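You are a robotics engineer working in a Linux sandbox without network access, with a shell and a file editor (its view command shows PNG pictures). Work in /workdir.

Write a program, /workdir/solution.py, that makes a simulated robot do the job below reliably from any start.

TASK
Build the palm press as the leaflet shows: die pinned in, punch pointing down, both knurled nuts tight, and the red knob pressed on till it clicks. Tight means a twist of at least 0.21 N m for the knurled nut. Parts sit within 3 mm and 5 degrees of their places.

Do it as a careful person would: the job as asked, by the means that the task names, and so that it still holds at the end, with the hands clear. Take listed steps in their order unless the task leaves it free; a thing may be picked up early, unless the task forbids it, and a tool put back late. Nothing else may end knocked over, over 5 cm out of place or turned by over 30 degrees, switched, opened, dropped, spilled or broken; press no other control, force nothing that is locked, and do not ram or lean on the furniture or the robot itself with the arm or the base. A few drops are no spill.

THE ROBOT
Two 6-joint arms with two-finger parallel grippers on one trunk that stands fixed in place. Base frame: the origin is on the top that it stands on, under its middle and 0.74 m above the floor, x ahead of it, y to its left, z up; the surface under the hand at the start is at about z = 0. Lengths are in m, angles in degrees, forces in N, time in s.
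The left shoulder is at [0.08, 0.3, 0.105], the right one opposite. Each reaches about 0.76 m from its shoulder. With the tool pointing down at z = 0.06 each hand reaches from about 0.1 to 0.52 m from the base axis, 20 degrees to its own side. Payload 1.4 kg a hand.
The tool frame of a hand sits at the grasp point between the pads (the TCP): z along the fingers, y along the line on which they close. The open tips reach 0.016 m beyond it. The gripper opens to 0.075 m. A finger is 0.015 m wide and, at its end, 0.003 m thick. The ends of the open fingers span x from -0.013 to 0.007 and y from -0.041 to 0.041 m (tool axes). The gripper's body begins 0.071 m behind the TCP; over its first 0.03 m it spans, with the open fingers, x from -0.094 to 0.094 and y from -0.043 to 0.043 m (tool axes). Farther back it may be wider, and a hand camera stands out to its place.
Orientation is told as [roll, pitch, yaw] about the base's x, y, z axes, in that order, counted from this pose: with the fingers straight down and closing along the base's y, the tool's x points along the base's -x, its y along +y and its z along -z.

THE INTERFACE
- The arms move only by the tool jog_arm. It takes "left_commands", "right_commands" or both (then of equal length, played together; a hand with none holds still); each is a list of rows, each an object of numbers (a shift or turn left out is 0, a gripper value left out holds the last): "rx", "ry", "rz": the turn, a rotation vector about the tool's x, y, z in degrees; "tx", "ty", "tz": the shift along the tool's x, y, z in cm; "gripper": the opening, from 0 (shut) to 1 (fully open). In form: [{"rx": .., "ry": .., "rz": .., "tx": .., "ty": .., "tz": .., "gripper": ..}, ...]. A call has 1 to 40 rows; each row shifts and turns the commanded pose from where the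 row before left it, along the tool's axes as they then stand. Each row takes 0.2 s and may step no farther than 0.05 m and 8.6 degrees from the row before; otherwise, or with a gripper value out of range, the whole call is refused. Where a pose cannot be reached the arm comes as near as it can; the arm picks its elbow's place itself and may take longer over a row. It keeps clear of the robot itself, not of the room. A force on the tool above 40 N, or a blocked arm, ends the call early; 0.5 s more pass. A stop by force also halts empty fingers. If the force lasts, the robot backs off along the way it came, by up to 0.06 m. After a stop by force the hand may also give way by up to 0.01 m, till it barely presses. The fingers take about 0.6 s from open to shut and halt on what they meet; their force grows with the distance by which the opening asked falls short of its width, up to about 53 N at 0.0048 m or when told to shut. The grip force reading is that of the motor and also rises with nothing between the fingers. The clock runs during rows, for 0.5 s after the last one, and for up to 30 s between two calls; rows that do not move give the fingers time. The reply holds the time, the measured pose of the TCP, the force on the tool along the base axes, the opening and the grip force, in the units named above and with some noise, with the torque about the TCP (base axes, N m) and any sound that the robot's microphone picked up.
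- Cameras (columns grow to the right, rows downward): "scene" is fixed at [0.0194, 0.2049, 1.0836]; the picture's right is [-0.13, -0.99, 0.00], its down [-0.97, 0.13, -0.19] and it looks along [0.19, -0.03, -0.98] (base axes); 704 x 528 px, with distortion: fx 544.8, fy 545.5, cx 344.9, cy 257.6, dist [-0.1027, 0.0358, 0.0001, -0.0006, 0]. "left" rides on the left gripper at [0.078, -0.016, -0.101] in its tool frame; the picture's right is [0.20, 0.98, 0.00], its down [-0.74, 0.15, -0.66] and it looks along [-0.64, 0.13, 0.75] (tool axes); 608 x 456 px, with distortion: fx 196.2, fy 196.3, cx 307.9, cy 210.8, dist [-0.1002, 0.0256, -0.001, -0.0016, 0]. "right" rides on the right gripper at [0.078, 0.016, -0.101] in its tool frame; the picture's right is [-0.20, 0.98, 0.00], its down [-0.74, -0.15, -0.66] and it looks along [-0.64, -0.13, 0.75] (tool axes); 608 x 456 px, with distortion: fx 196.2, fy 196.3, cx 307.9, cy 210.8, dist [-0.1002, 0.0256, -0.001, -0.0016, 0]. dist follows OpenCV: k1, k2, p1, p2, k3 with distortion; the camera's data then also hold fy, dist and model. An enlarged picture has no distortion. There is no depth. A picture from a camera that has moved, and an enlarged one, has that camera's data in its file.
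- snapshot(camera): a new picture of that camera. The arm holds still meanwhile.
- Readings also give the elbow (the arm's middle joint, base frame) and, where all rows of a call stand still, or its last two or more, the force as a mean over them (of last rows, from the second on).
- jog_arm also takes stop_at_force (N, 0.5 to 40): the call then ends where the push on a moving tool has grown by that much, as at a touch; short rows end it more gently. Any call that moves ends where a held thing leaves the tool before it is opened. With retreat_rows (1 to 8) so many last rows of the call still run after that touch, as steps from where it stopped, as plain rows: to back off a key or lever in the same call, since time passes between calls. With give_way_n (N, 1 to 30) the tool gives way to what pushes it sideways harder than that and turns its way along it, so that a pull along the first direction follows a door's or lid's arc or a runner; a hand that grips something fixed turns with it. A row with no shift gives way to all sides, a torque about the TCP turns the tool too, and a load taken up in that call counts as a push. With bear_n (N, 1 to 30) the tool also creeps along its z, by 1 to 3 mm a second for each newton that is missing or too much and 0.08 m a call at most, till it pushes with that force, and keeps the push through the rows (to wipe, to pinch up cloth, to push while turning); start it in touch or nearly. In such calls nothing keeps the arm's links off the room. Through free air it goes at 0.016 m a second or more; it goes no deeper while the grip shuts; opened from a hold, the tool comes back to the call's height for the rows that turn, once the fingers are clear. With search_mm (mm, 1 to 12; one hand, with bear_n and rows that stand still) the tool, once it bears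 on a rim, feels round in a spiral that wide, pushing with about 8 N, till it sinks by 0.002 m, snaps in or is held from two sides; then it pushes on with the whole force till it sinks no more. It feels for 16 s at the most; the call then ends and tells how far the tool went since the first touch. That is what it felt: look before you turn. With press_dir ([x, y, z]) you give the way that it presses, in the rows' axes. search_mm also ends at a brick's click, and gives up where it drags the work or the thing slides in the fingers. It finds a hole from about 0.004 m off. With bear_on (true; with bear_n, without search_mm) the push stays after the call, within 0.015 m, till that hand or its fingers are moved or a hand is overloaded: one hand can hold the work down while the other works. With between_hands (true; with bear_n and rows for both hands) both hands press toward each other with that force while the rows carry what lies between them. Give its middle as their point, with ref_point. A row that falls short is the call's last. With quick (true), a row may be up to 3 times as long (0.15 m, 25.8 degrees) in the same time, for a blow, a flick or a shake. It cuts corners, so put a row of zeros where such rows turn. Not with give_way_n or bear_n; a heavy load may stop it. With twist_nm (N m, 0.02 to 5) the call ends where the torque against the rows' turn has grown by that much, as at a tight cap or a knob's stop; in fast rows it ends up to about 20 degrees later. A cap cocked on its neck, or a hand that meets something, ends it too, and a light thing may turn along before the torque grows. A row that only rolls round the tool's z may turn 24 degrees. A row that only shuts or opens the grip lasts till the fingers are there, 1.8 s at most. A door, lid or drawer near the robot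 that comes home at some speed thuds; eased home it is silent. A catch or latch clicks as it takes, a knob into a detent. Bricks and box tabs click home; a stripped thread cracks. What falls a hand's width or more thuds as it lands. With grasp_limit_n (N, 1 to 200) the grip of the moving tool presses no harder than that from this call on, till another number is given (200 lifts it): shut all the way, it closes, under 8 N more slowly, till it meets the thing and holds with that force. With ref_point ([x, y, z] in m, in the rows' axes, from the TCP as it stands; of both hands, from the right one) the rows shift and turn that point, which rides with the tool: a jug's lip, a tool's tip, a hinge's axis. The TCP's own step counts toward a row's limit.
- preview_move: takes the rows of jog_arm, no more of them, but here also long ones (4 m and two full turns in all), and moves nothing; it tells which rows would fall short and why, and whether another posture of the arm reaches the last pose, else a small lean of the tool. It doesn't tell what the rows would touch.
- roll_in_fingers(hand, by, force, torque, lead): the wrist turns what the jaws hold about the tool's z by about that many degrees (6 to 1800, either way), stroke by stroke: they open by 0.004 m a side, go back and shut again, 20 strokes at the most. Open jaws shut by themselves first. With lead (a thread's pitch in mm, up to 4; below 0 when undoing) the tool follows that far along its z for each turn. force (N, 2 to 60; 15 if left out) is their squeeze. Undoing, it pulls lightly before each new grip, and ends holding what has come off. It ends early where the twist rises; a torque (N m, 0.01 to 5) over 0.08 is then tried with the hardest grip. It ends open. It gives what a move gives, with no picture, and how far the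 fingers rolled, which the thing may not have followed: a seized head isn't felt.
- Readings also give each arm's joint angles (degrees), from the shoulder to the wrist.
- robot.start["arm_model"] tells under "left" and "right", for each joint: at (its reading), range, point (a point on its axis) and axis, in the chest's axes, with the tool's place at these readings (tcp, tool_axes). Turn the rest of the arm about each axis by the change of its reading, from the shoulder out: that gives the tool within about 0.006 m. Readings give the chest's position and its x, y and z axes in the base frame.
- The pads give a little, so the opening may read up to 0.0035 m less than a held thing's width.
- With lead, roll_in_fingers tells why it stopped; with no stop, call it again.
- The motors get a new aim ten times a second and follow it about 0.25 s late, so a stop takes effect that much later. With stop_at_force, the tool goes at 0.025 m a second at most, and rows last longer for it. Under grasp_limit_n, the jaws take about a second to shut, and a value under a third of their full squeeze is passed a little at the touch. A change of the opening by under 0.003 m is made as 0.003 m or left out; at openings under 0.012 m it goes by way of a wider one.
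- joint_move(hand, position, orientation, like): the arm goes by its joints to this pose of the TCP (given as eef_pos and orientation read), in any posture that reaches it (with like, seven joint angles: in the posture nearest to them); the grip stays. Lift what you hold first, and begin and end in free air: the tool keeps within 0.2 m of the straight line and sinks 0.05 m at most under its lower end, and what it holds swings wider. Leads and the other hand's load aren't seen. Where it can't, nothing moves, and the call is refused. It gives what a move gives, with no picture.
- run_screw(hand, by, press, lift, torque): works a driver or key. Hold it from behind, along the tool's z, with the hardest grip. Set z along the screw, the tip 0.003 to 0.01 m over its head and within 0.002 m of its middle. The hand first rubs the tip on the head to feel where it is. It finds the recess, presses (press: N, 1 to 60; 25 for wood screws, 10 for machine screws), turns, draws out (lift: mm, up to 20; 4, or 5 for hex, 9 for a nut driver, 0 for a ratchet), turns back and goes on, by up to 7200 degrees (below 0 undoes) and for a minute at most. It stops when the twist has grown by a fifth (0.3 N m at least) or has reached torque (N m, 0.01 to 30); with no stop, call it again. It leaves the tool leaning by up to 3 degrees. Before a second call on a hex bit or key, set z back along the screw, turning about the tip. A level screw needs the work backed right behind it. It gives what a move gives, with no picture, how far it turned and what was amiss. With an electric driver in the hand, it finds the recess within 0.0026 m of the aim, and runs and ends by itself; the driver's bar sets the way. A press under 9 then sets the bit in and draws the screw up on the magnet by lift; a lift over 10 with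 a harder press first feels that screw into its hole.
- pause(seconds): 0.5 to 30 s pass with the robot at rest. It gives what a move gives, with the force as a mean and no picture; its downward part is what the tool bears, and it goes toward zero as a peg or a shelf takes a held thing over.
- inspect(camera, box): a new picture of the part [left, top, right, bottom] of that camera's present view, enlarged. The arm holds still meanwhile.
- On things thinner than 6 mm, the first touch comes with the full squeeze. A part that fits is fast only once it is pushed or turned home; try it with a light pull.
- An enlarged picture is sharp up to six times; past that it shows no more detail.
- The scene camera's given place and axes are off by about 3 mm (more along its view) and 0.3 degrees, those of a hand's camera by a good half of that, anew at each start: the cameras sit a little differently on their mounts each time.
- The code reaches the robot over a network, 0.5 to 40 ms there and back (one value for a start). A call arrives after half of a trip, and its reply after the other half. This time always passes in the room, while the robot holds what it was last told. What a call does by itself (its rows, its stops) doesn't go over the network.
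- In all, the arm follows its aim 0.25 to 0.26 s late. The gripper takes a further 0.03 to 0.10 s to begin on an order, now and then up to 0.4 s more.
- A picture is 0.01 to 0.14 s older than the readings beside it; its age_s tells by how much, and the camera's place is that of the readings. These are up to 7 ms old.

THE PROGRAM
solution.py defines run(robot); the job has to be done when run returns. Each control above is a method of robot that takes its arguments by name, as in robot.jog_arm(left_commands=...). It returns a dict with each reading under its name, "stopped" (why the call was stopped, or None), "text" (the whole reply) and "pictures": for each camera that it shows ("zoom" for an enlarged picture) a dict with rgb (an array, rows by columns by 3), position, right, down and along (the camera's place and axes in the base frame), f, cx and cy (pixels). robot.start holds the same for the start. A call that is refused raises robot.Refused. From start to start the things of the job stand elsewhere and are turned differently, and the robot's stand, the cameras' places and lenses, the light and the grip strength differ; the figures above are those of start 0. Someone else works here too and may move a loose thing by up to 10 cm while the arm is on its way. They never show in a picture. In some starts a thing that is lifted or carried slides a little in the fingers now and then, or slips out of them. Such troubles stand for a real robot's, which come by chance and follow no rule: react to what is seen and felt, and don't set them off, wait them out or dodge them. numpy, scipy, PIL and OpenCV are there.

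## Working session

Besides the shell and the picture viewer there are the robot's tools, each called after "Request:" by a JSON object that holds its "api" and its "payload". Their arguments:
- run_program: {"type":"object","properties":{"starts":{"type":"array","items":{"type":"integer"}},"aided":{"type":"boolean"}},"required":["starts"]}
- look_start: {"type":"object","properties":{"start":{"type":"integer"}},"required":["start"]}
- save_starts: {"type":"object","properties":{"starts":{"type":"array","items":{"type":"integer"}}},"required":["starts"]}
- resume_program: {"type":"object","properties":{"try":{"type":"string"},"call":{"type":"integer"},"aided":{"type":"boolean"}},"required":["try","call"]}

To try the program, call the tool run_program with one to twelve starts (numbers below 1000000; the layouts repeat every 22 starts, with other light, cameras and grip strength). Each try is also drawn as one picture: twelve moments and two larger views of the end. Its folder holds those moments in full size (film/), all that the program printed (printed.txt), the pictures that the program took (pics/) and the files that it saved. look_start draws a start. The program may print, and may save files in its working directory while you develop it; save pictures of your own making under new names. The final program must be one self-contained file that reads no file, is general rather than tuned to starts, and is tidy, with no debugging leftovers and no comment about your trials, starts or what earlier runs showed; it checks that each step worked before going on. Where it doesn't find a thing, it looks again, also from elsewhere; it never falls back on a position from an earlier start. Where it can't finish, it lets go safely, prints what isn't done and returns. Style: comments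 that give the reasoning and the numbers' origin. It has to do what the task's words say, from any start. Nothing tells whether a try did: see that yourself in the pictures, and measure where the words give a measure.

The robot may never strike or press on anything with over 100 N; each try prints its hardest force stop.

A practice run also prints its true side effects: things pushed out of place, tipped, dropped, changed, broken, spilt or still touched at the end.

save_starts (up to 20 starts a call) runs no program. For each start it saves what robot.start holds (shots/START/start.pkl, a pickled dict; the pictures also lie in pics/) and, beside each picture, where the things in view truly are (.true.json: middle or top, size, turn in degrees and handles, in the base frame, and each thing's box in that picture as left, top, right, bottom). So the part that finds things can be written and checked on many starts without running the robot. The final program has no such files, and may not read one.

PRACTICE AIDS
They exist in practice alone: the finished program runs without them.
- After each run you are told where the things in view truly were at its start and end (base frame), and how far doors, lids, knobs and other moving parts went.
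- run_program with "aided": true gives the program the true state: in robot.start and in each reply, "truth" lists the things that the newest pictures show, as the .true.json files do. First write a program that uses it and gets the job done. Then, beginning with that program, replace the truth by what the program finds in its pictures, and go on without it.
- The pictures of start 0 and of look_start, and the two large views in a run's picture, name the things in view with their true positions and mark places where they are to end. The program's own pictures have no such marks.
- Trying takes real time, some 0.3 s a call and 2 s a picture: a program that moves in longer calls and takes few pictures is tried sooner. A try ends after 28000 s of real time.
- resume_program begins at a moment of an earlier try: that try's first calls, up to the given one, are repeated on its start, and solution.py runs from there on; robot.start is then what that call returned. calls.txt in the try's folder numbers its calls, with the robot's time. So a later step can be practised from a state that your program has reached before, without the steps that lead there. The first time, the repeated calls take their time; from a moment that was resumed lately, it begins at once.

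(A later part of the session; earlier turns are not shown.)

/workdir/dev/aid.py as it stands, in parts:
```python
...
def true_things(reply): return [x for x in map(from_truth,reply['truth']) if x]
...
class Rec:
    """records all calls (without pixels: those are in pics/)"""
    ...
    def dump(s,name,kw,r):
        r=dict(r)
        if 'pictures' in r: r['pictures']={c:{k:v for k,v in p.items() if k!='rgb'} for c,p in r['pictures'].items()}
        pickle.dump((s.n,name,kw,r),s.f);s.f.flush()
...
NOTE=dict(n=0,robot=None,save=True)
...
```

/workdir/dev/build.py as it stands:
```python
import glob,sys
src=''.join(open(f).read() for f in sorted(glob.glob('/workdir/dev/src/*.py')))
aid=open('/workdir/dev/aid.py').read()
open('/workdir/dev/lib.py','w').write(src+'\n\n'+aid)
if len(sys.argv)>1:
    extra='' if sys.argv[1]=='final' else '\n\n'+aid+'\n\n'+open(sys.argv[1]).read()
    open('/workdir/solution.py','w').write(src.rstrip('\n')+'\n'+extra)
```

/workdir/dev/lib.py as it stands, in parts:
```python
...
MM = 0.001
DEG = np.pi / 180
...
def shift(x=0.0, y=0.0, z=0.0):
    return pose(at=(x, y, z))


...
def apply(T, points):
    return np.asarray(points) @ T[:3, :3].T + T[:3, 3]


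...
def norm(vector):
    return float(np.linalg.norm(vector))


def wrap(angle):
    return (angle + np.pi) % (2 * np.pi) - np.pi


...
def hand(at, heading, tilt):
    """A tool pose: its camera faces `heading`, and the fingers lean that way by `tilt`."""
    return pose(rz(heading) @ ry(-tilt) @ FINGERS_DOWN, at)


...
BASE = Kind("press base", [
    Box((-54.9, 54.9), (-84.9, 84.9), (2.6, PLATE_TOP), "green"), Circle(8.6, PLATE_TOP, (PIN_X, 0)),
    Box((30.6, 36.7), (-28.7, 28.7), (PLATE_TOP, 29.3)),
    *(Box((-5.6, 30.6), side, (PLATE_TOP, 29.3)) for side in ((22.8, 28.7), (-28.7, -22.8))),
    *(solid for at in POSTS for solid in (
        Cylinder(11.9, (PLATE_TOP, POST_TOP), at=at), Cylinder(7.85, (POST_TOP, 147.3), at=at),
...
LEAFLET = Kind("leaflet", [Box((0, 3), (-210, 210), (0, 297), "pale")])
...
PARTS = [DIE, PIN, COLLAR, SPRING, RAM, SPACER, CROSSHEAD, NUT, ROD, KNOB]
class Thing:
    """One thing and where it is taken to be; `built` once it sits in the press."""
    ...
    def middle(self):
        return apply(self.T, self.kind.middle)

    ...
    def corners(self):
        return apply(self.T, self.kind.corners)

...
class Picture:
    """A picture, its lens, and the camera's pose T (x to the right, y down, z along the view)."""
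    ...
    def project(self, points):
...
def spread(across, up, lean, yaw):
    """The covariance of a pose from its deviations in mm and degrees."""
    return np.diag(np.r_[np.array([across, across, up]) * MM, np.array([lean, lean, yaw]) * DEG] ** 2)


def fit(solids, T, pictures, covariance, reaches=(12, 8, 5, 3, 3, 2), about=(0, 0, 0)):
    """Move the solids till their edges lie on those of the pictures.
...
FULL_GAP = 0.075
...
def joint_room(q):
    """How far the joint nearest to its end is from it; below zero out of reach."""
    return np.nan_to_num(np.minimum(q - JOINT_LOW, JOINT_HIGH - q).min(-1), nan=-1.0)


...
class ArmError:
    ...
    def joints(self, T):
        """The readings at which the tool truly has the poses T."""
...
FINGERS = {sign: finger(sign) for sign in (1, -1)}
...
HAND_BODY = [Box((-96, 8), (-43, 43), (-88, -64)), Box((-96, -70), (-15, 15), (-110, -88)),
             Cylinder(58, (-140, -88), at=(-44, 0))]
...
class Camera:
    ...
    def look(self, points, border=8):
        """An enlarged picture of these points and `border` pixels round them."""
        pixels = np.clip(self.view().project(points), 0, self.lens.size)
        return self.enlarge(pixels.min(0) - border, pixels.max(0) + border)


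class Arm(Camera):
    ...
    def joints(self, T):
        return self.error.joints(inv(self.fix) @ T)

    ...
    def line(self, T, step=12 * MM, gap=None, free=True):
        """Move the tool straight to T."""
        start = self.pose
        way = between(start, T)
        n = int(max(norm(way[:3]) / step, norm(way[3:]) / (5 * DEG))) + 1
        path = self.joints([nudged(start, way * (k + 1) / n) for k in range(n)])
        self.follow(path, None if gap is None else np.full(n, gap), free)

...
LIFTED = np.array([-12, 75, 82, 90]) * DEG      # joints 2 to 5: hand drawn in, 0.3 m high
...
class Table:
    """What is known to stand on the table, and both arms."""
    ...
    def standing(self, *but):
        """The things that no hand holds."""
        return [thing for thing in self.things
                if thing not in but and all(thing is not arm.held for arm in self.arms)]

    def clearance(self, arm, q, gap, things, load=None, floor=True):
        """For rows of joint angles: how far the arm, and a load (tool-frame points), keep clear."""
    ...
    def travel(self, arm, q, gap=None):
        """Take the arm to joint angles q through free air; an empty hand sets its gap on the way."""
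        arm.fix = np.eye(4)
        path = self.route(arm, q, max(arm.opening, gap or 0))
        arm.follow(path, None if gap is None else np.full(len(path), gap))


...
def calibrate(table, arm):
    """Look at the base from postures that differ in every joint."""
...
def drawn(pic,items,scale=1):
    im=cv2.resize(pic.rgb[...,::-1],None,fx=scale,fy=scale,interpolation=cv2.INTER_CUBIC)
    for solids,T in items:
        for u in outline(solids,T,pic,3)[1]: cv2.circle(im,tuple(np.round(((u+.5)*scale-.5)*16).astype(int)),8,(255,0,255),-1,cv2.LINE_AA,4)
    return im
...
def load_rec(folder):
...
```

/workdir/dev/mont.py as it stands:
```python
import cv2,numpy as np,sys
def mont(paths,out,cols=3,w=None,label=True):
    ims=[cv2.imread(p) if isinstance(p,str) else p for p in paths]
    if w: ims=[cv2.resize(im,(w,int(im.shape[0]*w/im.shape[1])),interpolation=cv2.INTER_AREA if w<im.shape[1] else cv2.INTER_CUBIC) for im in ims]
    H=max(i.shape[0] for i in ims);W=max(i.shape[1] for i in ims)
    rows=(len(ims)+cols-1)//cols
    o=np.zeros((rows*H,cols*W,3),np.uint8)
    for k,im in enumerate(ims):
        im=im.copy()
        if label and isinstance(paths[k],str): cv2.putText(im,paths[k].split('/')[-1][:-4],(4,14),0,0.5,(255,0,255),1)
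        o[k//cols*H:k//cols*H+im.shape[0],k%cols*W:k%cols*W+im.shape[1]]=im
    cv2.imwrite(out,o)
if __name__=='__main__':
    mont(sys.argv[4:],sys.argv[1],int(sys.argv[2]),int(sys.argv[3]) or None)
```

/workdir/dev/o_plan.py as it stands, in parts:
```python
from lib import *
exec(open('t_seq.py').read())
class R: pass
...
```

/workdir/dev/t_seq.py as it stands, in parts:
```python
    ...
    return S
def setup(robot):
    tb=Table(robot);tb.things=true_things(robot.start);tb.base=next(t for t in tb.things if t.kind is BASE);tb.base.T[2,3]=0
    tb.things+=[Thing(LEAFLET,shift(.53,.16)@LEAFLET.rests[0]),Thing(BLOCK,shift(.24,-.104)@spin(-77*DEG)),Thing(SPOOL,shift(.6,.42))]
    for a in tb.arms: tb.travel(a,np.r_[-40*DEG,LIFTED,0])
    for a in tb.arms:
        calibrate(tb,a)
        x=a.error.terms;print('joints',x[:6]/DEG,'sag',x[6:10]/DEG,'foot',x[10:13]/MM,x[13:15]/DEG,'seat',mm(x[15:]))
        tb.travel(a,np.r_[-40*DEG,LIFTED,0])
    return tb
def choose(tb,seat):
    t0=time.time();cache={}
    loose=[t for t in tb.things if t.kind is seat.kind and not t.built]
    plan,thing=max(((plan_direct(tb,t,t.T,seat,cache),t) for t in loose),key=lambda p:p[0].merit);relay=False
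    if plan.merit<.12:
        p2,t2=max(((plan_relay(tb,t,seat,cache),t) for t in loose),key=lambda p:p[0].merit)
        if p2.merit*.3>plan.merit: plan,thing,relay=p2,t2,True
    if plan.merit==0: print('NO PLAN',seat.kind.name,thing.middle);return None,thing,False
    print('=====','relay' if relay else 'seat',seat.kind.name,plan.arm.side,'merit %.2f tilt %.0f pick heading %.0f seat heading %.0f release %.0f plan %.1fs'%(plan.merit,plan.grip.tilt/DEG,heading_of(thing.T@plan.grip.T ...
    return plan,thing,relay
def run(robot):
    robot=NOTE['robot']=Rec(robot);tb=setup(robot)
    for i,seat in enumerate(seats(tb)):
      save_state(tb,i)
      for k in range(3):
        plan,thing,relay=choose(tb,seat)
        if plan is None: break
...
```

View /workdir/view/a.png

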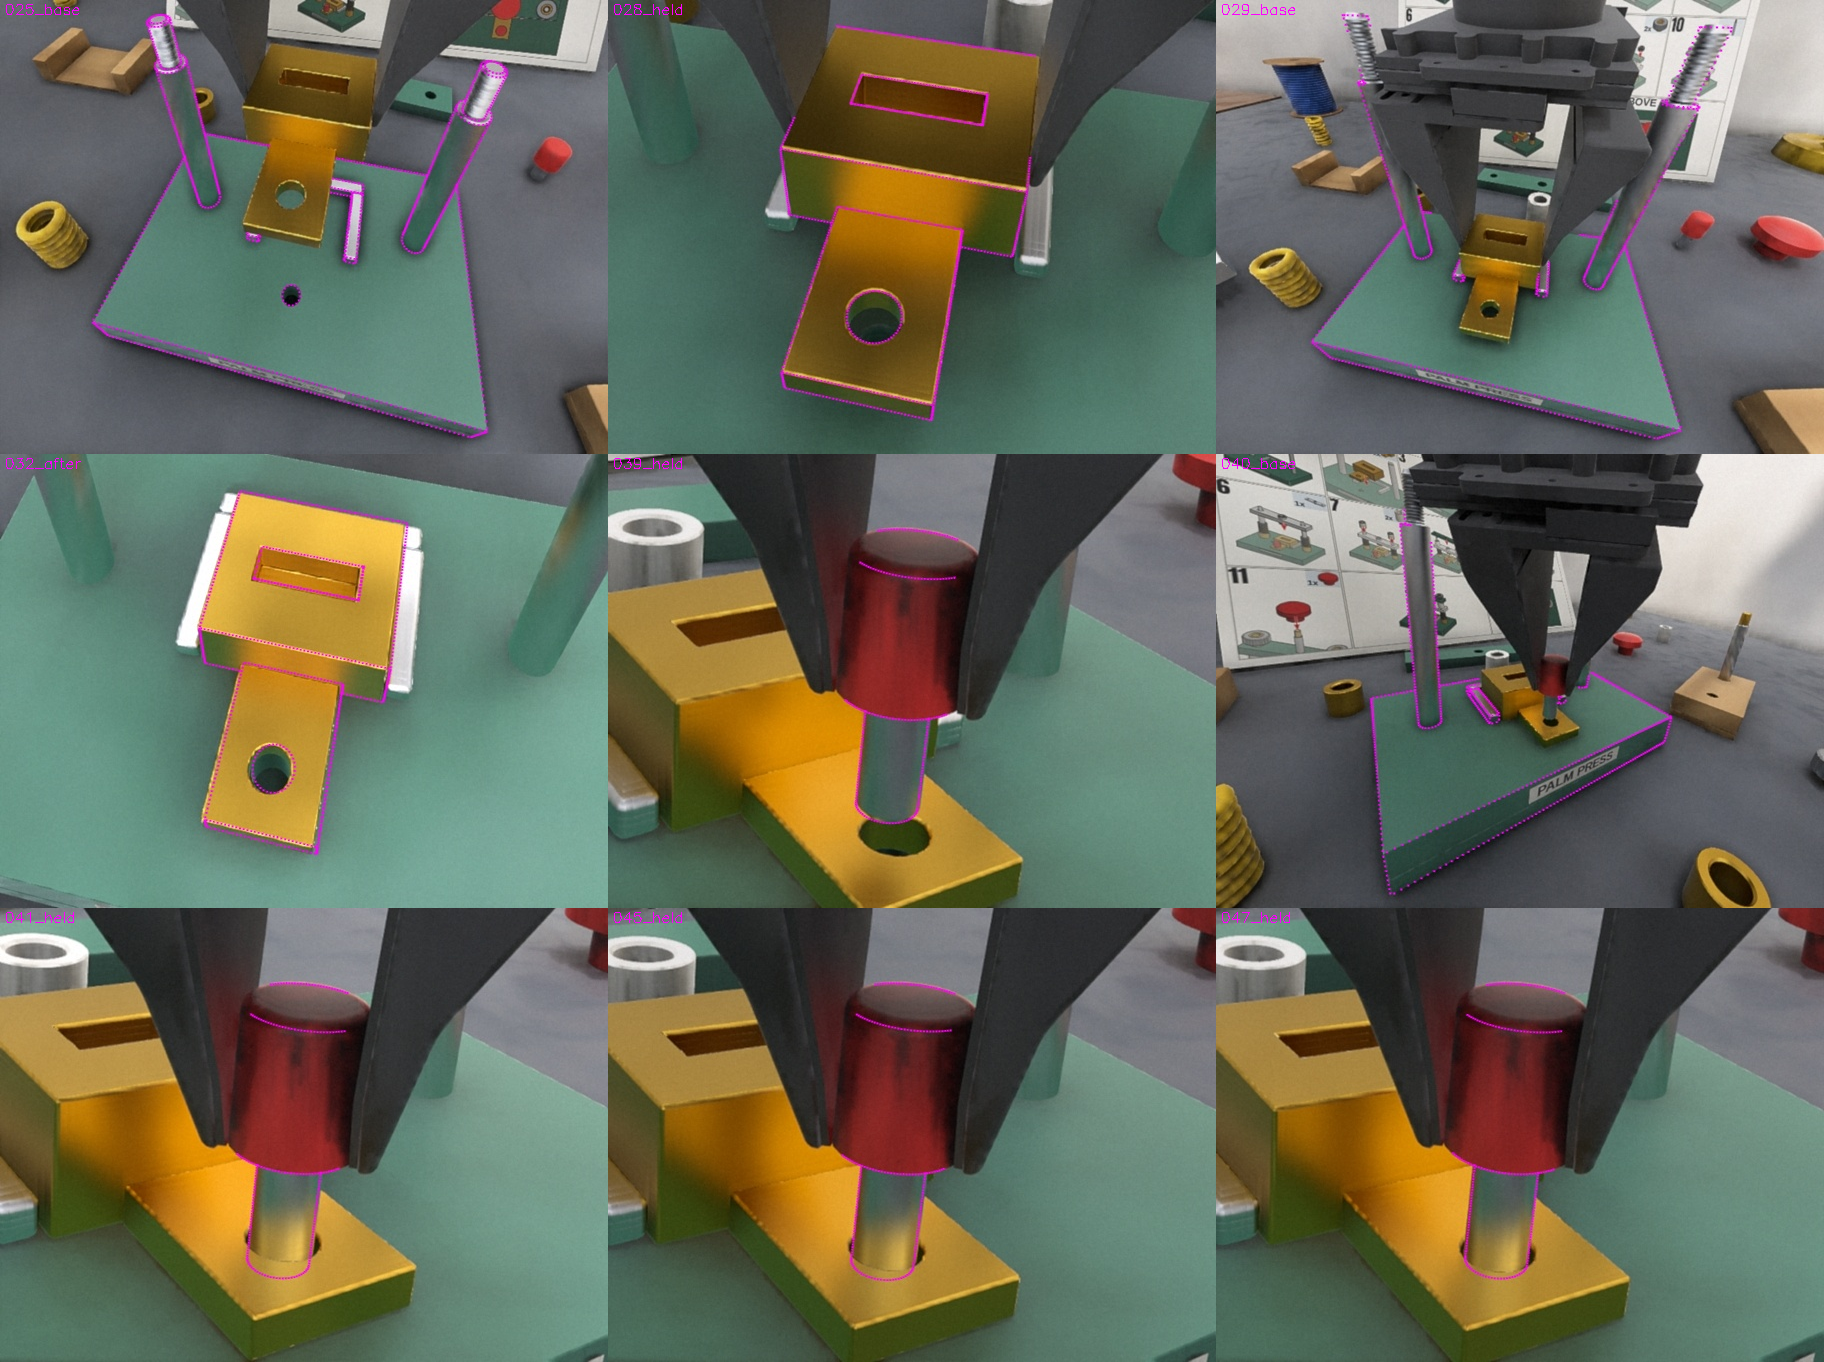

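```bash
cd /workdir/dev; cat fd.py; python3 - <<'E'
import json,glob
seen={}
for f in sorted(glob.glob('/workdir/shots/*/pics/*.true.json')):
    d=json.load(open(f))
    for t in (d if isinstance(d,list) else d.get('things',d)):
        seen.setdefault(t['name'],t)
for k,v in seen.items(): print({a:b for a,b in v.items() if a!='box'})
E
```

```text
from lib import *
from scipy.spatial import cKDTree
def fit_dims(make,par,views,free=None,cov=None,iters=(4,3,3,2,2),verbose=True):
    "views: dicts with pic,T (and optionally their own prior T0,cov0)"
    par=dict(par);free=free or list(par)
    for reach in iters:
        H=np.eye(len(free))*1e-2;b=np.zeros(len(free));sc=[];model=make(**par);alt=[make(**dict(par,**{k:par[k]+.02})) for k in free]
        for v in views:
            pic=v['pic'];C=v.get('cov0',spread(5,5,2,2) if cov is None else cov)
            T,s,_=fit(model,v['T'],[pic],C,(reach,reach));v['T']=T;v['ag']=s;sc.append(s)
            P,uv,n=outline(model,T,pic)
            if len(P)<10:continue
            d,g=find_edges(pic,uv,n,reach)
            pull=np.stack([((pic.project(P+1e-5*a)-uv)*n).sum(1) for a in np.eye(3)],1)/1e-5
            J=np.c_[pull,np.cross(P-T[:3,3],pull),np.zeros((len(P),len(free)))];ok=np.ones(len(P),bool)
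            for j,m in enumerate(alt):
                P2,uv2,n2=outline(m,T,pic);dd,i=cKDTree(P2).query(P);J[:,6+j]=((uv2[i]-uv)*n).sum(1)/.02;ok&=dd<1e-4
            w=ok*np.clip((g-1.5)/5,0,1)/(1+(d/(reach*.5))**2)**2/4
            A=(J.T*w)@J;r=(J.T*w)@d;I=np.linalg.inv(C);A[:6,:6]+=I
            if 'T0' in v: r[:6]-=I@between(v['T0'],T)
            K=A[6:,:6]@np.linalg.inv(A[:6,:6]);H+=A[6:,6:]-K@A[:6,6:];b+=r[6:]-K@r[:6]
            v['K']=np.linalg.solve(A[:6,:6],np.c_[r[:6],A[:6,6:]])
        x=np.linalg.solve(H,b)
        for v in views:
            if 'K' in v: v['T']=nudged(v['T'],v['K'][:,0]-v['K'][:,1:]@x)
        for j,k in enumerate(free): par[k]+=x[j]
    if verbose: print('%.2f'%np.mean(sc),{k:round(float(par[k]),2) for k in free})
    return par
{'name': 'brass die', 'centre': [0.212, 0.49, 0.01], 'size': [0.044, 0.068, 0.02], 'yaw': 134.0, 'tilt': 0, 'foot_top_z': [0.0, 0.02]}
{'name': 'red die pin', 'centre': [0.373, -0.069, 0.018], 'size': [0.016, 0.016, 0.035], 'yaw': -87.0, 'tilt': 0, 'foot_top_z': [0.0, 0.035]}
{'name': 'ram plate', 'centre': [0.198, 0.298, 0.019], 'size': [0.15, 0.032, 0.038], 'yaw': 155.0, 'tilt': 0, 'foot_top_z': [0.0, 0.038]}
{'name': 'green crosshead', 'centre': [0.432, 0.061, 0.006], 'size': [0.15, 0.03, 0.012], 'yaw': -96.0, 'tilt': 0, 'foot_top_z': [0.0, 0.012]}
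{'name': 'push rod', 'centre': [0.246, -0.13, 0.049], 'size': [0.01, 0.01, 0.085], 'yaw': -77.0, 'tilt': 0, 'foot_top_z': [0.006, 0.091]}
{'name': 'brass collar', 'centre': [0.164, 0.068, 0.01], 'size': [0.022, 0.021, 0.02], 'yaw': 163.0, 'tilt': 0, 'foot_top_z': [0.0, 0.02]}
{'name': 'yellow press spring', 'centre': [0.494, 0.399, 0.02], 'size': [0.021, 0.02, 0.04], 'yaw': -162.0, 'tilt': 0, 'foot_top_z': [0.0, 0.04]}
{'name': 'white spacer', 'centre': [0.402, -0.275, 0.014], 'size': [0.022, 0.021, 0.028], 'yaw': -38.0, 'tilt': 0, 'foot_top_z': [0.0, 0.028]}
{'name': 'red palm knob', 'centre': [0.383, -0.146, 0.015], 'size': [0.042, 0.042, 0.03], 'yaw': 59.0, 'tilt': 0, 'foot_top_z': [0.0, 0.03]}
{'name': 'knurled nut', 'centre': [0.141, 0.139, 0.009], 'size': [0.029, 0.028, 0.018], 'yaw': 172.0, 'tilt': 0, 'foot_top_z': [0.0, 0.018]}
{'name': 'wooden rest', 'centre': [0.405, 0.29, 0.012], 'size': [0.084, 0.048, 0.024], 'yaw': -90.0, 'tilt': 0, 'foot_top_z': [0.0, 0.024]}
{'name': 'press base', 'centre': [0.285, 0.08, 0.074], 'size': [0.17, 0.11, 0.148], 'yaw': -90.0, 'tilt': 0, 'foot_top_z': [0.0, 0.148]}
{'name': 'pin block', 'centre': [0.201, -0.192, 0.011], 'size': [0.1, 0.05, 0.022], 'yaw': -122.0, 'tilt': 0, 'foot_top_z': [0.0, 0.022]}
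{'name': 'blue cord spool', 'centre': [0.635, 0.44, 0.045], 'size': [0.092, 0.092, 0.09], 'yaw': -90.0, 'tilt': 0, 'foot_top_z': [0.0, 0.09]}
{'name': 'leaflet', 'centre': [0.551, 0.166, 0.133], 'size': [0.42, 0.193, 0.265], 'yaw': -86.0, 'tilt': 0, 'foot_top_z': [0.0, 0.265]}
{'name': 'yellow webbing roll', 'centre': [0.575, -0.42, 0.013], 'size': [0.124, 0.121, 0.025], 'yaw': -90.0, 'tilt': 0, 'foot_top_z': [0.0, 0.025]}
```

```bash
cd /workdir/dev; python3 - <<'E'
p='aid.py';s=open(p).read()
s+='''
def keep_view(what,pic,kind,T):
    "saves a picture with its camera for fitting sizes later"
    os.makedirs('v',exist_ok=True);NOTE['v']=NOTE.get('v',0)+1
    d=dict(rgb=pic.rgb,right=pic.T[:3,0],down=pic.T[:3,1],along=pic.T[:3,2],position=pic.eye,f=pic.focal[0],fy=pic.focal[1],cx=pic.centre[0],cy=pic.centre[1])
    arm=NOTE['arm']
    pickle.dump(dict(what=what,pic=d,grey=pic.grey,kind=kind.name,T=T,tool=arm.pose,opening=arm.opening),open('v/%03d_%s_%s.pkl'%(NOTE['v'],what,kind.name.replace(' ','')),'wb'))
def load_views(pattern):
    import glob;out=[]
    for f in sorted(glob.glob(pattern)):
        v=pickle.load(open(f,'rb'));p=v['pic']=Picture(v['pic']);p.grey=v['grey'];v['file']=f
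        p.hiders=[(HAND_BODY,v['tool'])]+[(pieces,v['tool']@shift(y=sign*(v['opening']/2-MM))) for sign,pieces in FINGERS.items()];out.append(v)
    return out
'''
open(p,'w').write(s)
s=open('t_seq.py').read()
a=s.index('def setup');b=s.index('def choose')
open('t_views.py','w').write('''
def setup(robot):
    tb=Table(robot);tb.things=true_things(robot.start);tb.base=next(t for t in tb.things if t.kind is BASE);tb.base.T[2,3]=0
    tb.things+=[Thing(LEAFLET,shift(.53,y)@LEAFLET.rests[0]) for y in (.16,-.16)]
    for a in tb.arms: tb.travel(a,np.r_[-40*DEG,LIFTED,0])
    for a in tb.arms:
        calibrate(tb,a);tb.travel(a,np.r_[-40*DEG,LIFTED,0])
    return tb
def run(robot):
    robot=NOTE['robot']=Rec(robot);NOTE['save']=False;tb=setup(robot);rng=np.random.default_rng(0)
    for arm in tb.arms:
        NOTE['arm']=arm
        for t in sorted([t for t in tb.things if t.kind in PARTS and (t.middle[1]>0)==(arm.side=='left') and abs(t.middle[1])<.36],key=lambda t:t.middle[1]):
            n=0;hs=[]
            for k in range(200):
                h=rng.uniform(-np.pi,np.pi);tilt=rng.uniform(0,45)*DEG
                if any(abs(wrap(h-x))<40*DEG for x in hs): continue
                T=hand([*t.middle[:2],t.corners[:,2].max()+rng.uniform(18,35)*MM],h,tilt);q=arm.error.joints(T)
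                if joint_room(q)[0]<5*DEG or tb.clearance(arm,q,FULL_GAP,tb.standing())[0]<10*MM: continue
                try: tb.travel(arm,q[0])
                except Trouble as e: print(e);continue
                keep_view('lying',arm.look(t.corners,10),t.kind,t.T);hs.append(h);n+=1
                if n==4: break
        tb.travel(arm,np.r_[-40*DEG,LIFTED,0])
''')
E
python3 build.py t_views.py; python3 - <<'E'
import json
for n in range(22):
    d=json.load(open(f'/workdir/shots/{n}/pics/000_scene.true.json'));d=d if isinstance(d,list) else d['things']
    print(n,[t['name'] for t in d if t['tilt']>3],'base' if any(t['name']=='press base' for t in d) else 'NOBASE',len(d),end=' | ')
E
```

```text
0 [] base 16 | 1 [] NOBASE 16 | 2 [] base 16 | 3 [] NOBASE 16 | 4 [] NOBASE 16 | 5 [] NOBASE 16 | 6 [] base 16 | 7 [] NOBASE 16 | 8 [] NOBASE 16 | 9 [] NOBASE 16 | 10 ['ram plate'] NOBASE 16 | 11 [] NOBASE 16 | 12 [] NOBASE 16 | 13 ['ram plate'] NOBASE 16 | 14 ['ram plate'] NOBASE 16 | 15 [] base 16 | 16 [] base 16 | 17 ['ram plate'] NOBASE 16 | 18 [] base 16 | 19 [] base 16 | 20 [] NOBASE 16 | 21 [] base 16 | 
```

Request:
{"api": "run_program", "payload": {"starts": [2,6,15], "aided": true}}

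```text
start 2: the program ran to its end; ended at 315 s after 126 calls; force stops 0; side effects: none; picture: runs/016_start2/film.png
truly, at the start (base frame, m): brass die middle [0.149, 0.084, 0.01], turned 170.0 degrees; red die pin middle [0.152, -0.068, 0.018], turned -15.0 degrees; ram plate middle [0.167, 0.428, 0.019], turned -147.0 degrees; green crosshead middle [0.402, 0.054, 0.006], turned 104.0 degrees; push rod middle [0.216, -0.143, 0.049], turned -87.0 degrees; brass collar middle [0.358, 0.212, 0.01], turned 140.0 degrees; yellow press spring middle [0.255, 0.342, 0.02], turned -165.0 degrees; white spacer middle [0.331, -0.065, 0.014], turned 56.0 degrees; brass collar middle [0.463, 0.101, 0.01], turned -10.0 degrees; yellow press spring middle [0.46, 0.194, 0.02], turned 32.0 degrees; white spacer middle [0.275, -0.17, 0.014], turned -146.0 degrees; red palm knob middle [0.229, -0.262, 0.015], turned 92.0 degrees; knurled nut middle [0.283, 0.259, 0.009], turned 8.0 degrees; knurled nut middle [0.306, -0.352, 0.009], turned 0.0 degrees; wooden rest middle [0.405, 0.29, 0.012], turned -90.0 degrees; press base middle [0.285, 0.08, 0.074], turned -90.0 degrees
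truly, at the end (base frame, m): brass die middle [0.149, 0.084, 0.01], turned 170.0 degrees; red die pin middle [0.152, -0.068, 0.018], turned -15.0 degrees; ram plate middle [0.167, 0.428, 0.019], turned -147.0 degrees; green crosshead middle [0.444, -0.026, 0.006], turned 104.0 degrees; push rod middle [0.216, -0.143, 0.049], turned -87.0 degrees; brass collar middle [0.358, 0.212, 0.01], turned 140.0 degrees; yellow press spring middle [0.255, 0.342, 0.02], turned -165.0 degrees; white spacer middle [0.331, -0.065, 0.014], turned 56.0 degrees; brass collar middle [0.463, 0.101, 0.01], turned -10.0 degrees; yellow press spring middle [0.46, 0.194, 0.02], turned 32.0 degrees; white spacer middle [0.275, -0.17, 0.014], turned -146.0 degrees; red palm knob middle [0.229, -0.262, 0.015], turned 92.0 degrees; knurled nut middle [0.283, 0.259, 0.009], turned 8.0 degrees; knurled nut middle [0.306, -0.352, 0.009], turned 0.0 degrees; wooden rest middle [0.405, 0.29, 0.012], turned -90.0 degrees
4 base press base ag=0.86 moved=[-0.56  5.15 -0.2   1.18  3.47  1.45]
6 base press base ag=0.82 moved=[-0.92 -0.58  0.17 -0.31 -0.16 -0.23]
8 base press base ag=0.84 moved=[ 2.    2.61 -1.04 -0.02  0.25  0.07]
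10 base press base ag=0.84 moved=[ 0.41  0.74  0.09 -0.21 -0.05 -0.22]
12 base press base ag=0.87 moved=[-0.97 -0.45 -0.51 -0.    0.02 -0.16]
14 base press base ag=0.86 moved=[-0.13 -0.16 -0.19  0.07  0.21 -0.05]
16 base press base ag=0.80 moved=[-1.59 -0.87 -0.03  0.23  0.07 -0.35]
18 base press base ag=0.81 moved=[-0.33 -0.46 -0.15  0.08 -0.02 -0.23]
21 base press base ag=0.78 moved=[-2.06  5.4  -3.37 -0.53 -2.9   0.78]
23 base press base ag=0.85 moved=[-1.23 -0.32 -1.53 -0.02 -0.13  0.08]
25 base press base ag=0.84 moved=[-2.51  0.04 -0.71 -0.04 -0.27  0.34]
27 base press base ag=0.83 moved=[-0.52 -0.77 -0.76 -0.06 -0.07  0.1 ]
29 base press base ag=0.86 moved=[-1.17  1.18  0.17  0.04 -0.12 -0.07]
31 base press base ag=0.84 moved=[-0.72  0.39  0.36 -0.26  0.11  0.01]
33 base press base ag=0.82 moved=[ 0.42 -1.54 -0.26 -0.1   0.06 -0.26]
35 base press base ag=0.80 moved=[ 1.18 -0.02 -0.33 -0.04  0.07 -0.07]

start 6: the program ran to its end; ended at 328 s after 127 calls; force stops 0; side effects: none; picture: runs/016_start6/film.png
truly, at the start (base frame, m): brass die middle [0.391, -0.005, 0.01], turned 13.0 degrees; red die pin middle [0.405, -0.222, 0.018], turned 165.0 degrees; ram plate middle [0.458, 0.445, 0.019], turned 132.0 degrees; green crosshead middle [0.239, -0.24, 0.006], turned -20.0 degrees; push rod middle [0.215, -0.121, 0.049], turned -59.0 degrees; brass collar middle [0.33, 0.249, 0.01], turned -28.0 degrees; yellow press spring middle [0.181, 0.057, 0.02], turned -177.0 degrees; white spacer middle [0.283, -0.124, 0.014], turned 125.0 degrees; brass collar middle [0.082, 0.105, 0.01], turned 102.0 degrees; white spacer middle [0.407, 0.083, 0.014], turned 28.0 degrees; red palm knob middle [0.387, -0.13, 0.015], turned 118.0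 degrees; knurled nut middle [0.134, 0.09, 0.009], turned -174.0 degrees; knurled nut middle [0.456, -0.245, 0.009], turned 64.0 degrees; wooden rest middle [0.405, 0.29, 0.012], turned -90.0 degrees; press base middle [0.285, 0.08, 0.074], turned -90.0 degrees; yellow webbing roll middle [0.625, -0.37, 0.013], turned -90.0 degrees
truly, at the end (base frame, m): brass die middle [0.391, -0.005, 0.01], turned 13.0 degrees; red die pin middle [0.405, -0.222, 0.018], turned 165.0 degrees; ram plate middle [0.458, 0.445, 0.019], turned 132.0 degrees; green crosshead middle [0.239, -0.24, 0.006], turned -20.0 degrees; push rod middle [0.215, -0.121, 0.049], turned -59.0 degrees; brass collar middle [0.33, 0.249, 0.01], turned -28.0 degrees; yellow press spring middle [0.181, 0.057, 0.02], turned -177.0 degrees; white spacer middle [0.283, -0.124, 0.014], turned 125.0 degrees; brass collar middle [0.082, 0.105, 0.01], turned 102.0 degrees; yellow press spring middle [0.241, 0.223, 0.02], turned 36.0 degrees; white spacer middle [0.407, 0.083, 0.014], turned 28.0 degrees; knurled nut middle [0.134, 0.09, 0.009], turned -174.0 degrees; wooden rest middle [0.405, 0.29, 0.012], turned -90.0 degrees
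4 base press base ag=0.81 moved=[-9.36 -3.51 -0.4  -2.8  -2.68 -2.27]
6 base press base ag=0.83 moved=[ 0.96  1.24 -1.74 -0.13 -0.57 -0.02]
8 base press base ag=0.82 moved=[-0.05  1.58 -0.38  0.15  0.12  0.18]
10 base press base ag=0.83 moved=[ 0.43  0.87 -0.67 -0.09 -0.22 -0.26]
12 base press base ag=0.85 moved=[-0.4  -0.69 -0.35 -0.02 -0.   -0.02]
14 base press base ag=0.84 moved=[-0.86 -1.   -0.53  0.34 -0.02  0.  ]
16 base press base ag=0.82 moved=[-1.28 -0.99  0.05  0.16 -0.02 -0.22]
18 base press base ag=0.82 moved=[-0.18 -0.71 -0.4   0.11 -0.1  -0.11]
21 base press base ag=0.82 moved=[-9.3   2.23 -0.03  1.85 -0.49 -0.11]
23 base press base ag=0.86 moved=[-2.2   2.04 -2.2  -0.13  0.11  0.04]
25 base press base ag=0.84 moved=[-2.35  0.55 -0.63 -0.21 -0.25  0.28]
27 base press base ag=0.85 moved=[-1.69 -0.74 -1.03 -0.15 -0.14  0.09]
29 base press base ag=0.87 moved=[-1.34  1.09 -0.37  0.18  0.01  0.07]
31 base press base ag=0.85 moved=[-0.17 -0.46  0.49 -0.23  0.16  0.01]
33 base press base ag=0.86 moved=[ 0.52 -1.42 -0.39 -0.22  0.07 -0.25]
35 base press base ag=0.83 moved=[ 1.43 -0.39 -0.16  0.05  0.04  0.  ]

start 15: the program crashed; ended at 60 s after 25 calls; force stops 1, the hardest at 42 N; side effects: none; picture: runs/016_start15/film.png
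truly, at the start (base frame, m): brass die middle [0.254, 0.433, 0.01], turned -72.0 degrees; red die pin middle [0.338, -0.144, 0.018], turned -164.0 degrees; ram plate middle [0.449, 0.338, 0.019], turned 79.0 degrees; green crosshead middle [0.347, -0.289, 0.006], turned 137.0 degrees; push rod middle [0.236, -0.147, 0.049], turned -60.0 degrees; brass collar middle [0.362, 0.409, 0.01], turned -69.0 degrees; yellow press spring middle [0.298, 0.23, 0.02], turned 86.0 degrees; white spacer middle [0.078, 0.062, 0.014], turned 22.0 degrees; brass collar middle [0.222, 0.263, 0.01], turned -173.0 degrees; yellow press spring middle [0.14, 0.437, 0.02], turned 65.0 degrees; white spacer middle [0.064, -0.125, 0.014], turned -125.0 degrees; red palm knob middle [0.531, -0.149, 0.015], turned -69.0 degrees; knurled nut middle [0.434, 0.159, 0.009], turned -89.0 degrees; knurled nut middle [0.308, -0.07, 0.009], turned 50.0 degrees; wooden rest middle [0.405, 0.29, 0.012], turned -90.0 degrees; press base middle [0.285, 0.08, 0.074], turned -90.0 degrees
truly, at the end (base frame, m): brass die middle [0.254, 0.433, 0.01], turned -72.0 degrees; red die pin middle [0.338, -0.144, 0.018], turned -164.0 degrees; ram plate middle [0.449, 0.338, 0.019], turned 79.0 degrees; push rod middle [0.236, -0.147, 0.049], turned -60.0 degrees; brass collar middle [0.362, 0.409, 0.01], turned -69.0 degrees; yellow press spring middle [0.298, 0.23, 0.02], turned 86.0 degrees; white spacer middle [0.078, 0.062, 0.014], turned 22.0 degrees; brass collar middle [0.222, 0.263, 0.01], turned -173.0 degrees; white spacer middle [0.064, -0.125, 0.014], turned -125.0 degrees; red palm knob middle [0.531, -0.149, 0.015], turned -69.0 degrees; knurled nut middle [0.434, 0.159, 0.009], turned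 -89.0 degrees; knurled nut middle [0.308, -0.07, 0.009], turned 50.0 degrees; wooden rest middle [0.405, 0.29, 0.012], turned -90.0 degrees
4 base press base ag=0.84 moved=[ 4.38  1.43 -1.91  1.92  1.69  0.83]
6 base press base ag=0.84 moved=[-0.78 -1.38  1.4  -0.34 -0.12 -0.07]
8 base press base ag=0.86 moved=[-0.38  0.53  0.13  0.27  0.04  0.09]
10 base press base ag=0.84 moved=[-0.03  0.58 -0.1  -0.09 -0.09 -0.15]
12 base press base ag=0.86 moved=[-0.88 -0.24 -0.61  0.04 -0.11 -0.05]
14 base press base ag=0.87 moved=[-0.35 -0.12  0.3   0.2   0.19 -0.07]
16 base press base ag=0.82 moved=[-1.   -0.51  0.07  0.22  0.06 -0.21]
18 base press base ag=0.81 moved=[ 0.03 -0.31 -0.13  0.11  0.01 -0.27]
21 base press base ag=0.83 moved=[ 3.52 -2.36  0.11 -0.73  0.57  1.16]
23 base press base ag=0.84 moved=[-0.42 -0.79 -1.11  0.06  0.13  0.12]
Traceback (most recent call last):
  File "solution.py", line 1583, in run
    robot=NOTE['robot']=Rec(robot);NOTE['save']=False;tb=setup(robot);rng=np.random.default_rng(0)
                                                         ~~~~~^^^^^^^
  File "solution.py", line 1580, in setup
    calibrate(tb,a);tb.travel(a,np.r_[-40*DEG,LIFTED,0])
    ~~~~~~~~~^^^^^^
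  File "solution.py", line 1095, in calibrate
    table.travel(arm, q[0])
    ~~~~~~~~~~~~^^^^^^^^^^^
  File "solution.py", line 1030, in travel
    arm.follow(path, None if gap is None else np.full(len(path), gap))
    ~~~~~~~~~~^^^^^^^^^^^^^^^^^^^^^^^^^^^^^^^^^^^^^^^^^^^^^^^^^^^^^^^^
  File "solution.py", line 890, in follow
    raise Trouble(f"the {self.side} arm stopped: {why}")
<run_path>.Trouble: the right arm stopped: stopped in row 2 (right hand): the force on the tool passed its limit at 42 N (the readings are from after the stop); the commanded pose is now the measured one
```

```bash
cd /workdir; tail -4 runs/016_start15/calls.txt | cut -c1-300; ls runs/016_start15/film; python3 - <<'E'
import sys;sys.path.insert(0,'dev')
from lib import *
L=load_rec('runs/016_start15')
for e in L[-4:]:
    r=e[3]
    if 'right_eef_pos' in r: print(e[0],e[1],len(e[2].get('right_commands',[])),r['right_eef_pos'],r['right_orientation'],r['right_contact_force'],r['right_joint angles'],r['left_eef_pos'],r['left_contact_force'],r['stopped'])
E
python3 dev/mont.py view/a.png 2 800 $(ls runs/016_start15/film/* | tail -2)
```

```text
22 49.8 s jog_arm
23 49.8 s inspect
24 58.8 s jog_arm
25 59.6 s jog_arm
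00_0s.png
01_8s.png
02_16s.png
03_16s.png
04_23s.png
05_28s.png
06_35s.png
07_40s.png
08_47s.png
09_47s.png
10_59s.png
11_60s.png
22 jog_arm 11 [0.2447, 0.0736, 0.2439] [5.8, -34.1, 10.5] [-0.3, -3.6, -3.3] [69.1, 22.4, 0.0, 51.9, 81.1, 115.1, 51.3] [0.2579, 0.4647, 0.3054] [1.2, -0.4, -2.6] None
24 jog_arm 40 [0.3997, -0.5374, 0.4894] [-95.5, -61.5, 77.7] [18.9, 29.0, -6.5] [-42.2, -9.9, 0.0, 76.7, 20.3, 65.0, -27.2] [0.2575, 0.4647, 0.3059] [1.6, -0.2, -1.6] None
25 jog_arm 24 [0.3983, -0.5238, 0.4838] [-92.4, -63.2, 79.7] [-1.9, 2.8, -7.2] [-43.1, -10.4, 0.0, 76.6, 22.5, 59.3, -26.1] [0.2582, 0.4641, 0.3057] [-0.4, 0.8, 1.0] stopped in row 2 (right hand): the force on the tool passed its limit at 42 N (the readings are from after the stop); the commanded pose is now the measured one
```

View /workdir/view/a.png

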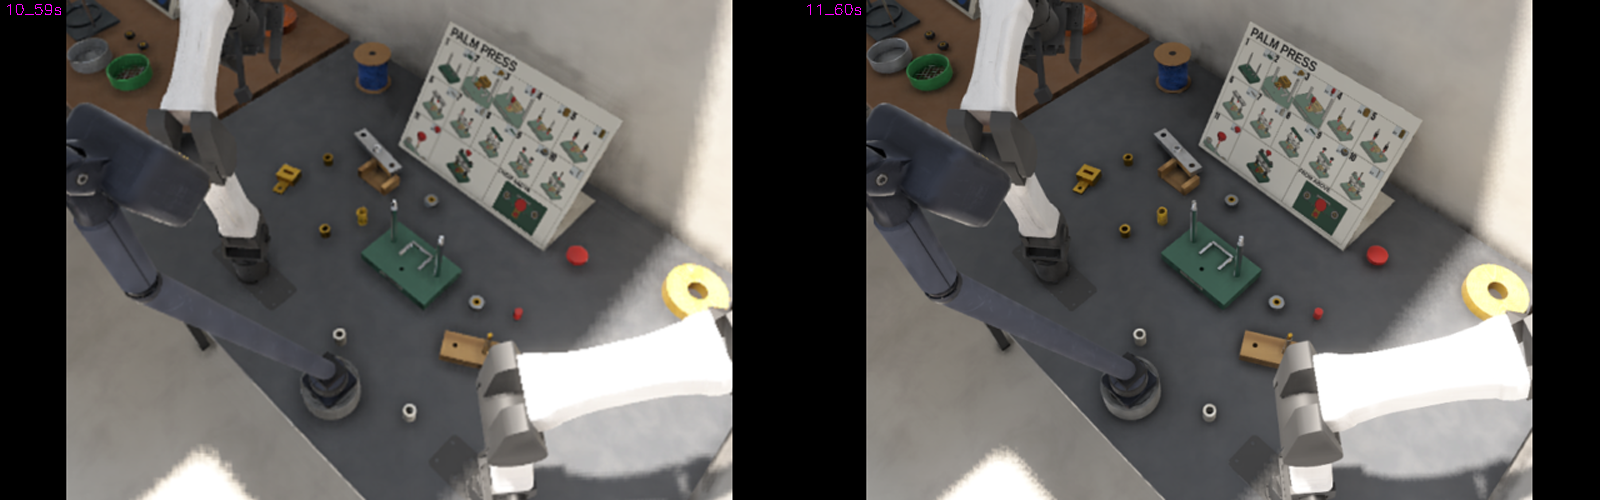

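```bash
cd /workdir/dev; cat > room.py <<'E'
from lib import *
from mont import mont
ims=[]
for n in (0,1,3,5,8,11,15,16,20):
    st=pickle.load(open(f'/workdir/shots/{n}/start.pkl','rb'));p=Picture(st['pictures']['scene'])
    # top view of the z=0 plane
    X,Y=np.meshgrid(np.arange(.9,-.25,-.003),np.arange(.9,-.9,-.003),indexing='ij')
    uv=p.project(np.stack([X,Y,0*X],-1)).astype(np.float32)
    im=cv2.remap(p.rgb[...,::-1].copy(),uv,None,cv2.INTER_LINEAR)
    for x in (0,.6,.7): cv2.line(im,(0,int((.9-x)/.003)),(600,int((.9-x)/.003)),(255,0,255),1)
    for y in (.6,.7,-.6,-.7): cv2.line(im,(int((.9-y)/.003),0),(int((.9-y)/.003),400),(255,255,0),1)
    ims.append(im)
mont(ims,'/workdir/view/a.png',3)
E
python3 room.py
```

```text
(no output)
```

View /workdir/view/a.png

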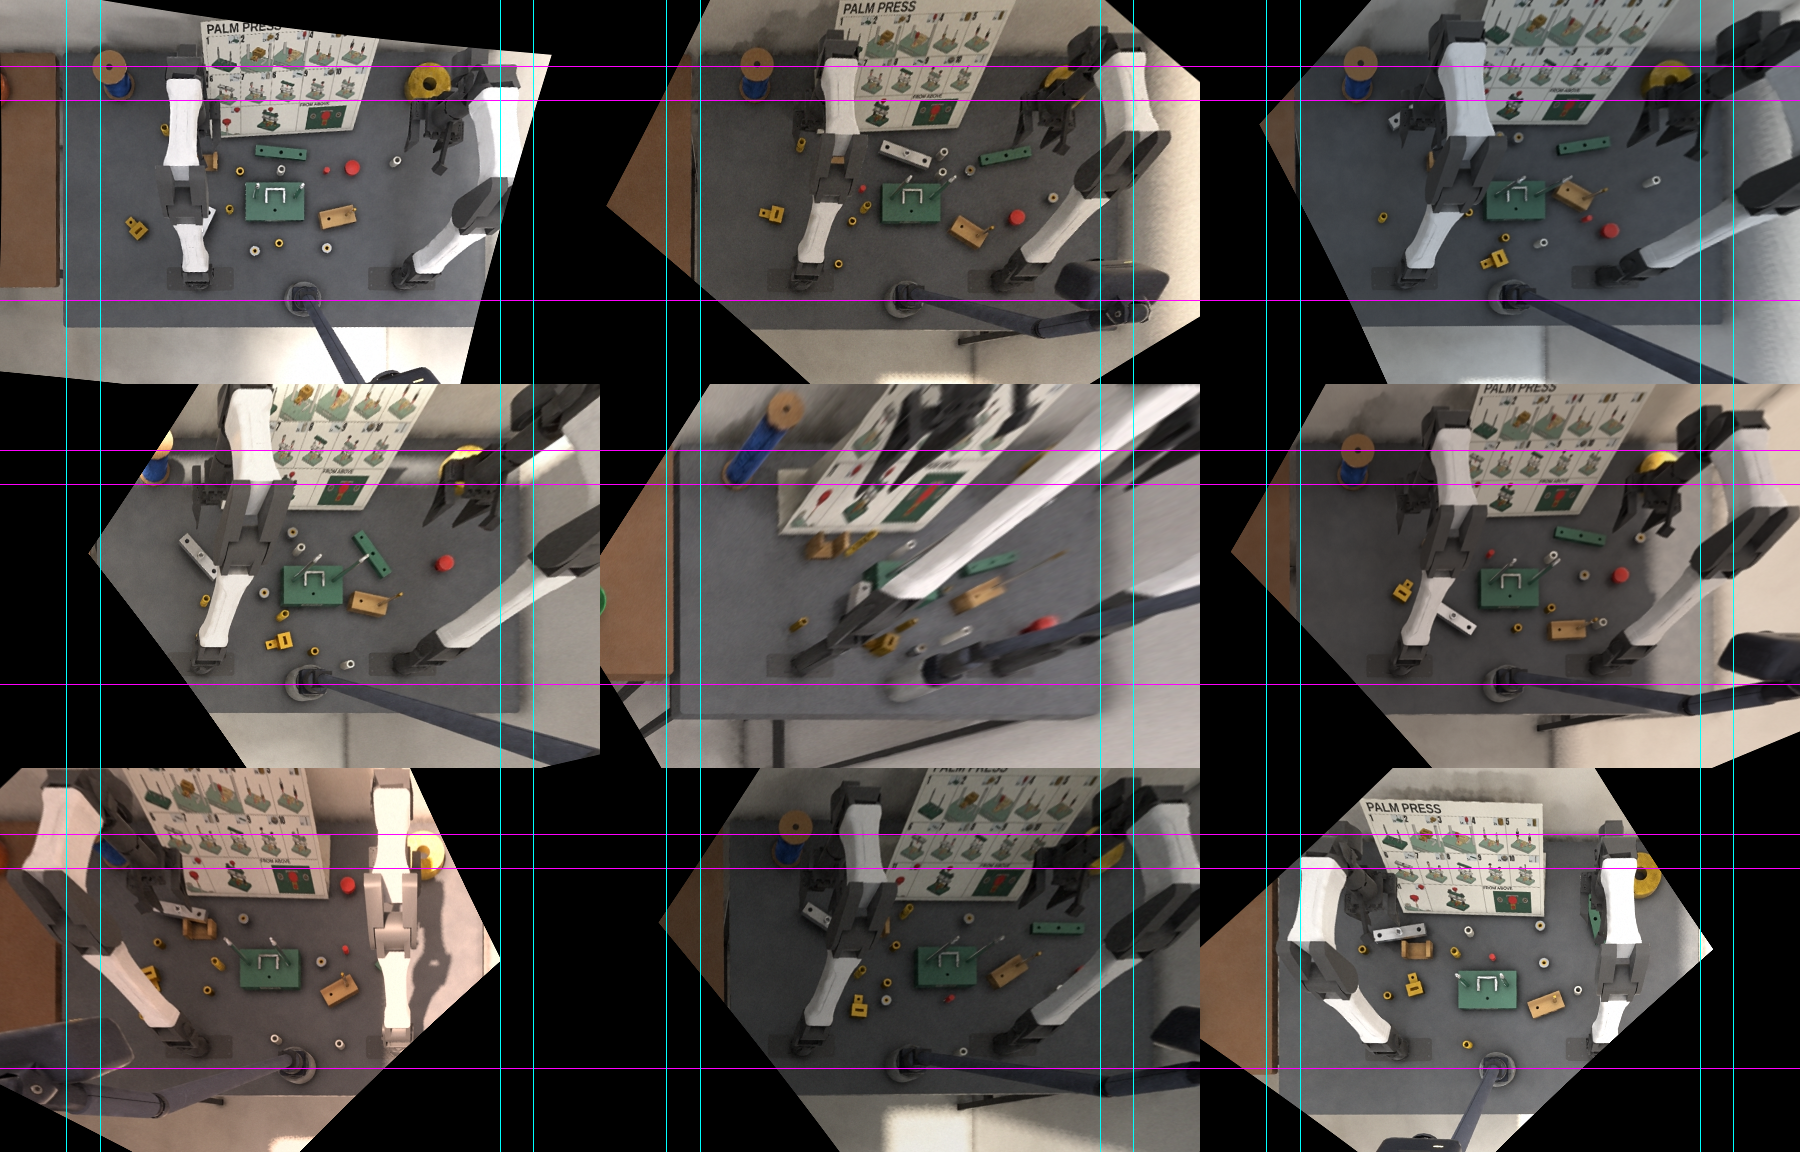

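```bash
cd /workdir/dev; cat > vv.py <<'E'
from lib import *
from mont import mont
ims=[]
for name in sys.argv[1:]:
    V=load_views(f'/workdir/runs/016_*/v/*_{name}.pkl');k=next(k for k in PARTS if k.name.replace(' ','')==name)
    def el(v): d=v['pic'].eye-v['T'][:3,3];return d[2]/norm(d)
    V=sorted(V,key=el)
    for v in (V[0],V[len(V)//2],V[-1]):
        T,ag,_=fit(k.solids,v['T'],[v['pic']],spread(5,1,.3,3),(25,18,12,8,5,3,2),k.middle)
        im=drawn(v['pic'],[(k.solids,T)],2);uv=v['pic'].project(apply(T,k.corners))*2;c=(uv.min(0)+uv.max(0))/2;h=np.ptp(uv,axis=0).max()/2+15
        s=220/h;im=cv2.warpAffine(im,np.float32([[-s,0,220+s*c[0]],[0,-s,220+s*c[1]]]),(440,440),flags=cv2.INTER_AREA);ims.append(im)
mont(ims,'/workdir/view/a.png',3 if len(ims)<10 else 4)
E
python3 vv.py diepin knob knurlednut pushrod
```

```text
(no output)
```

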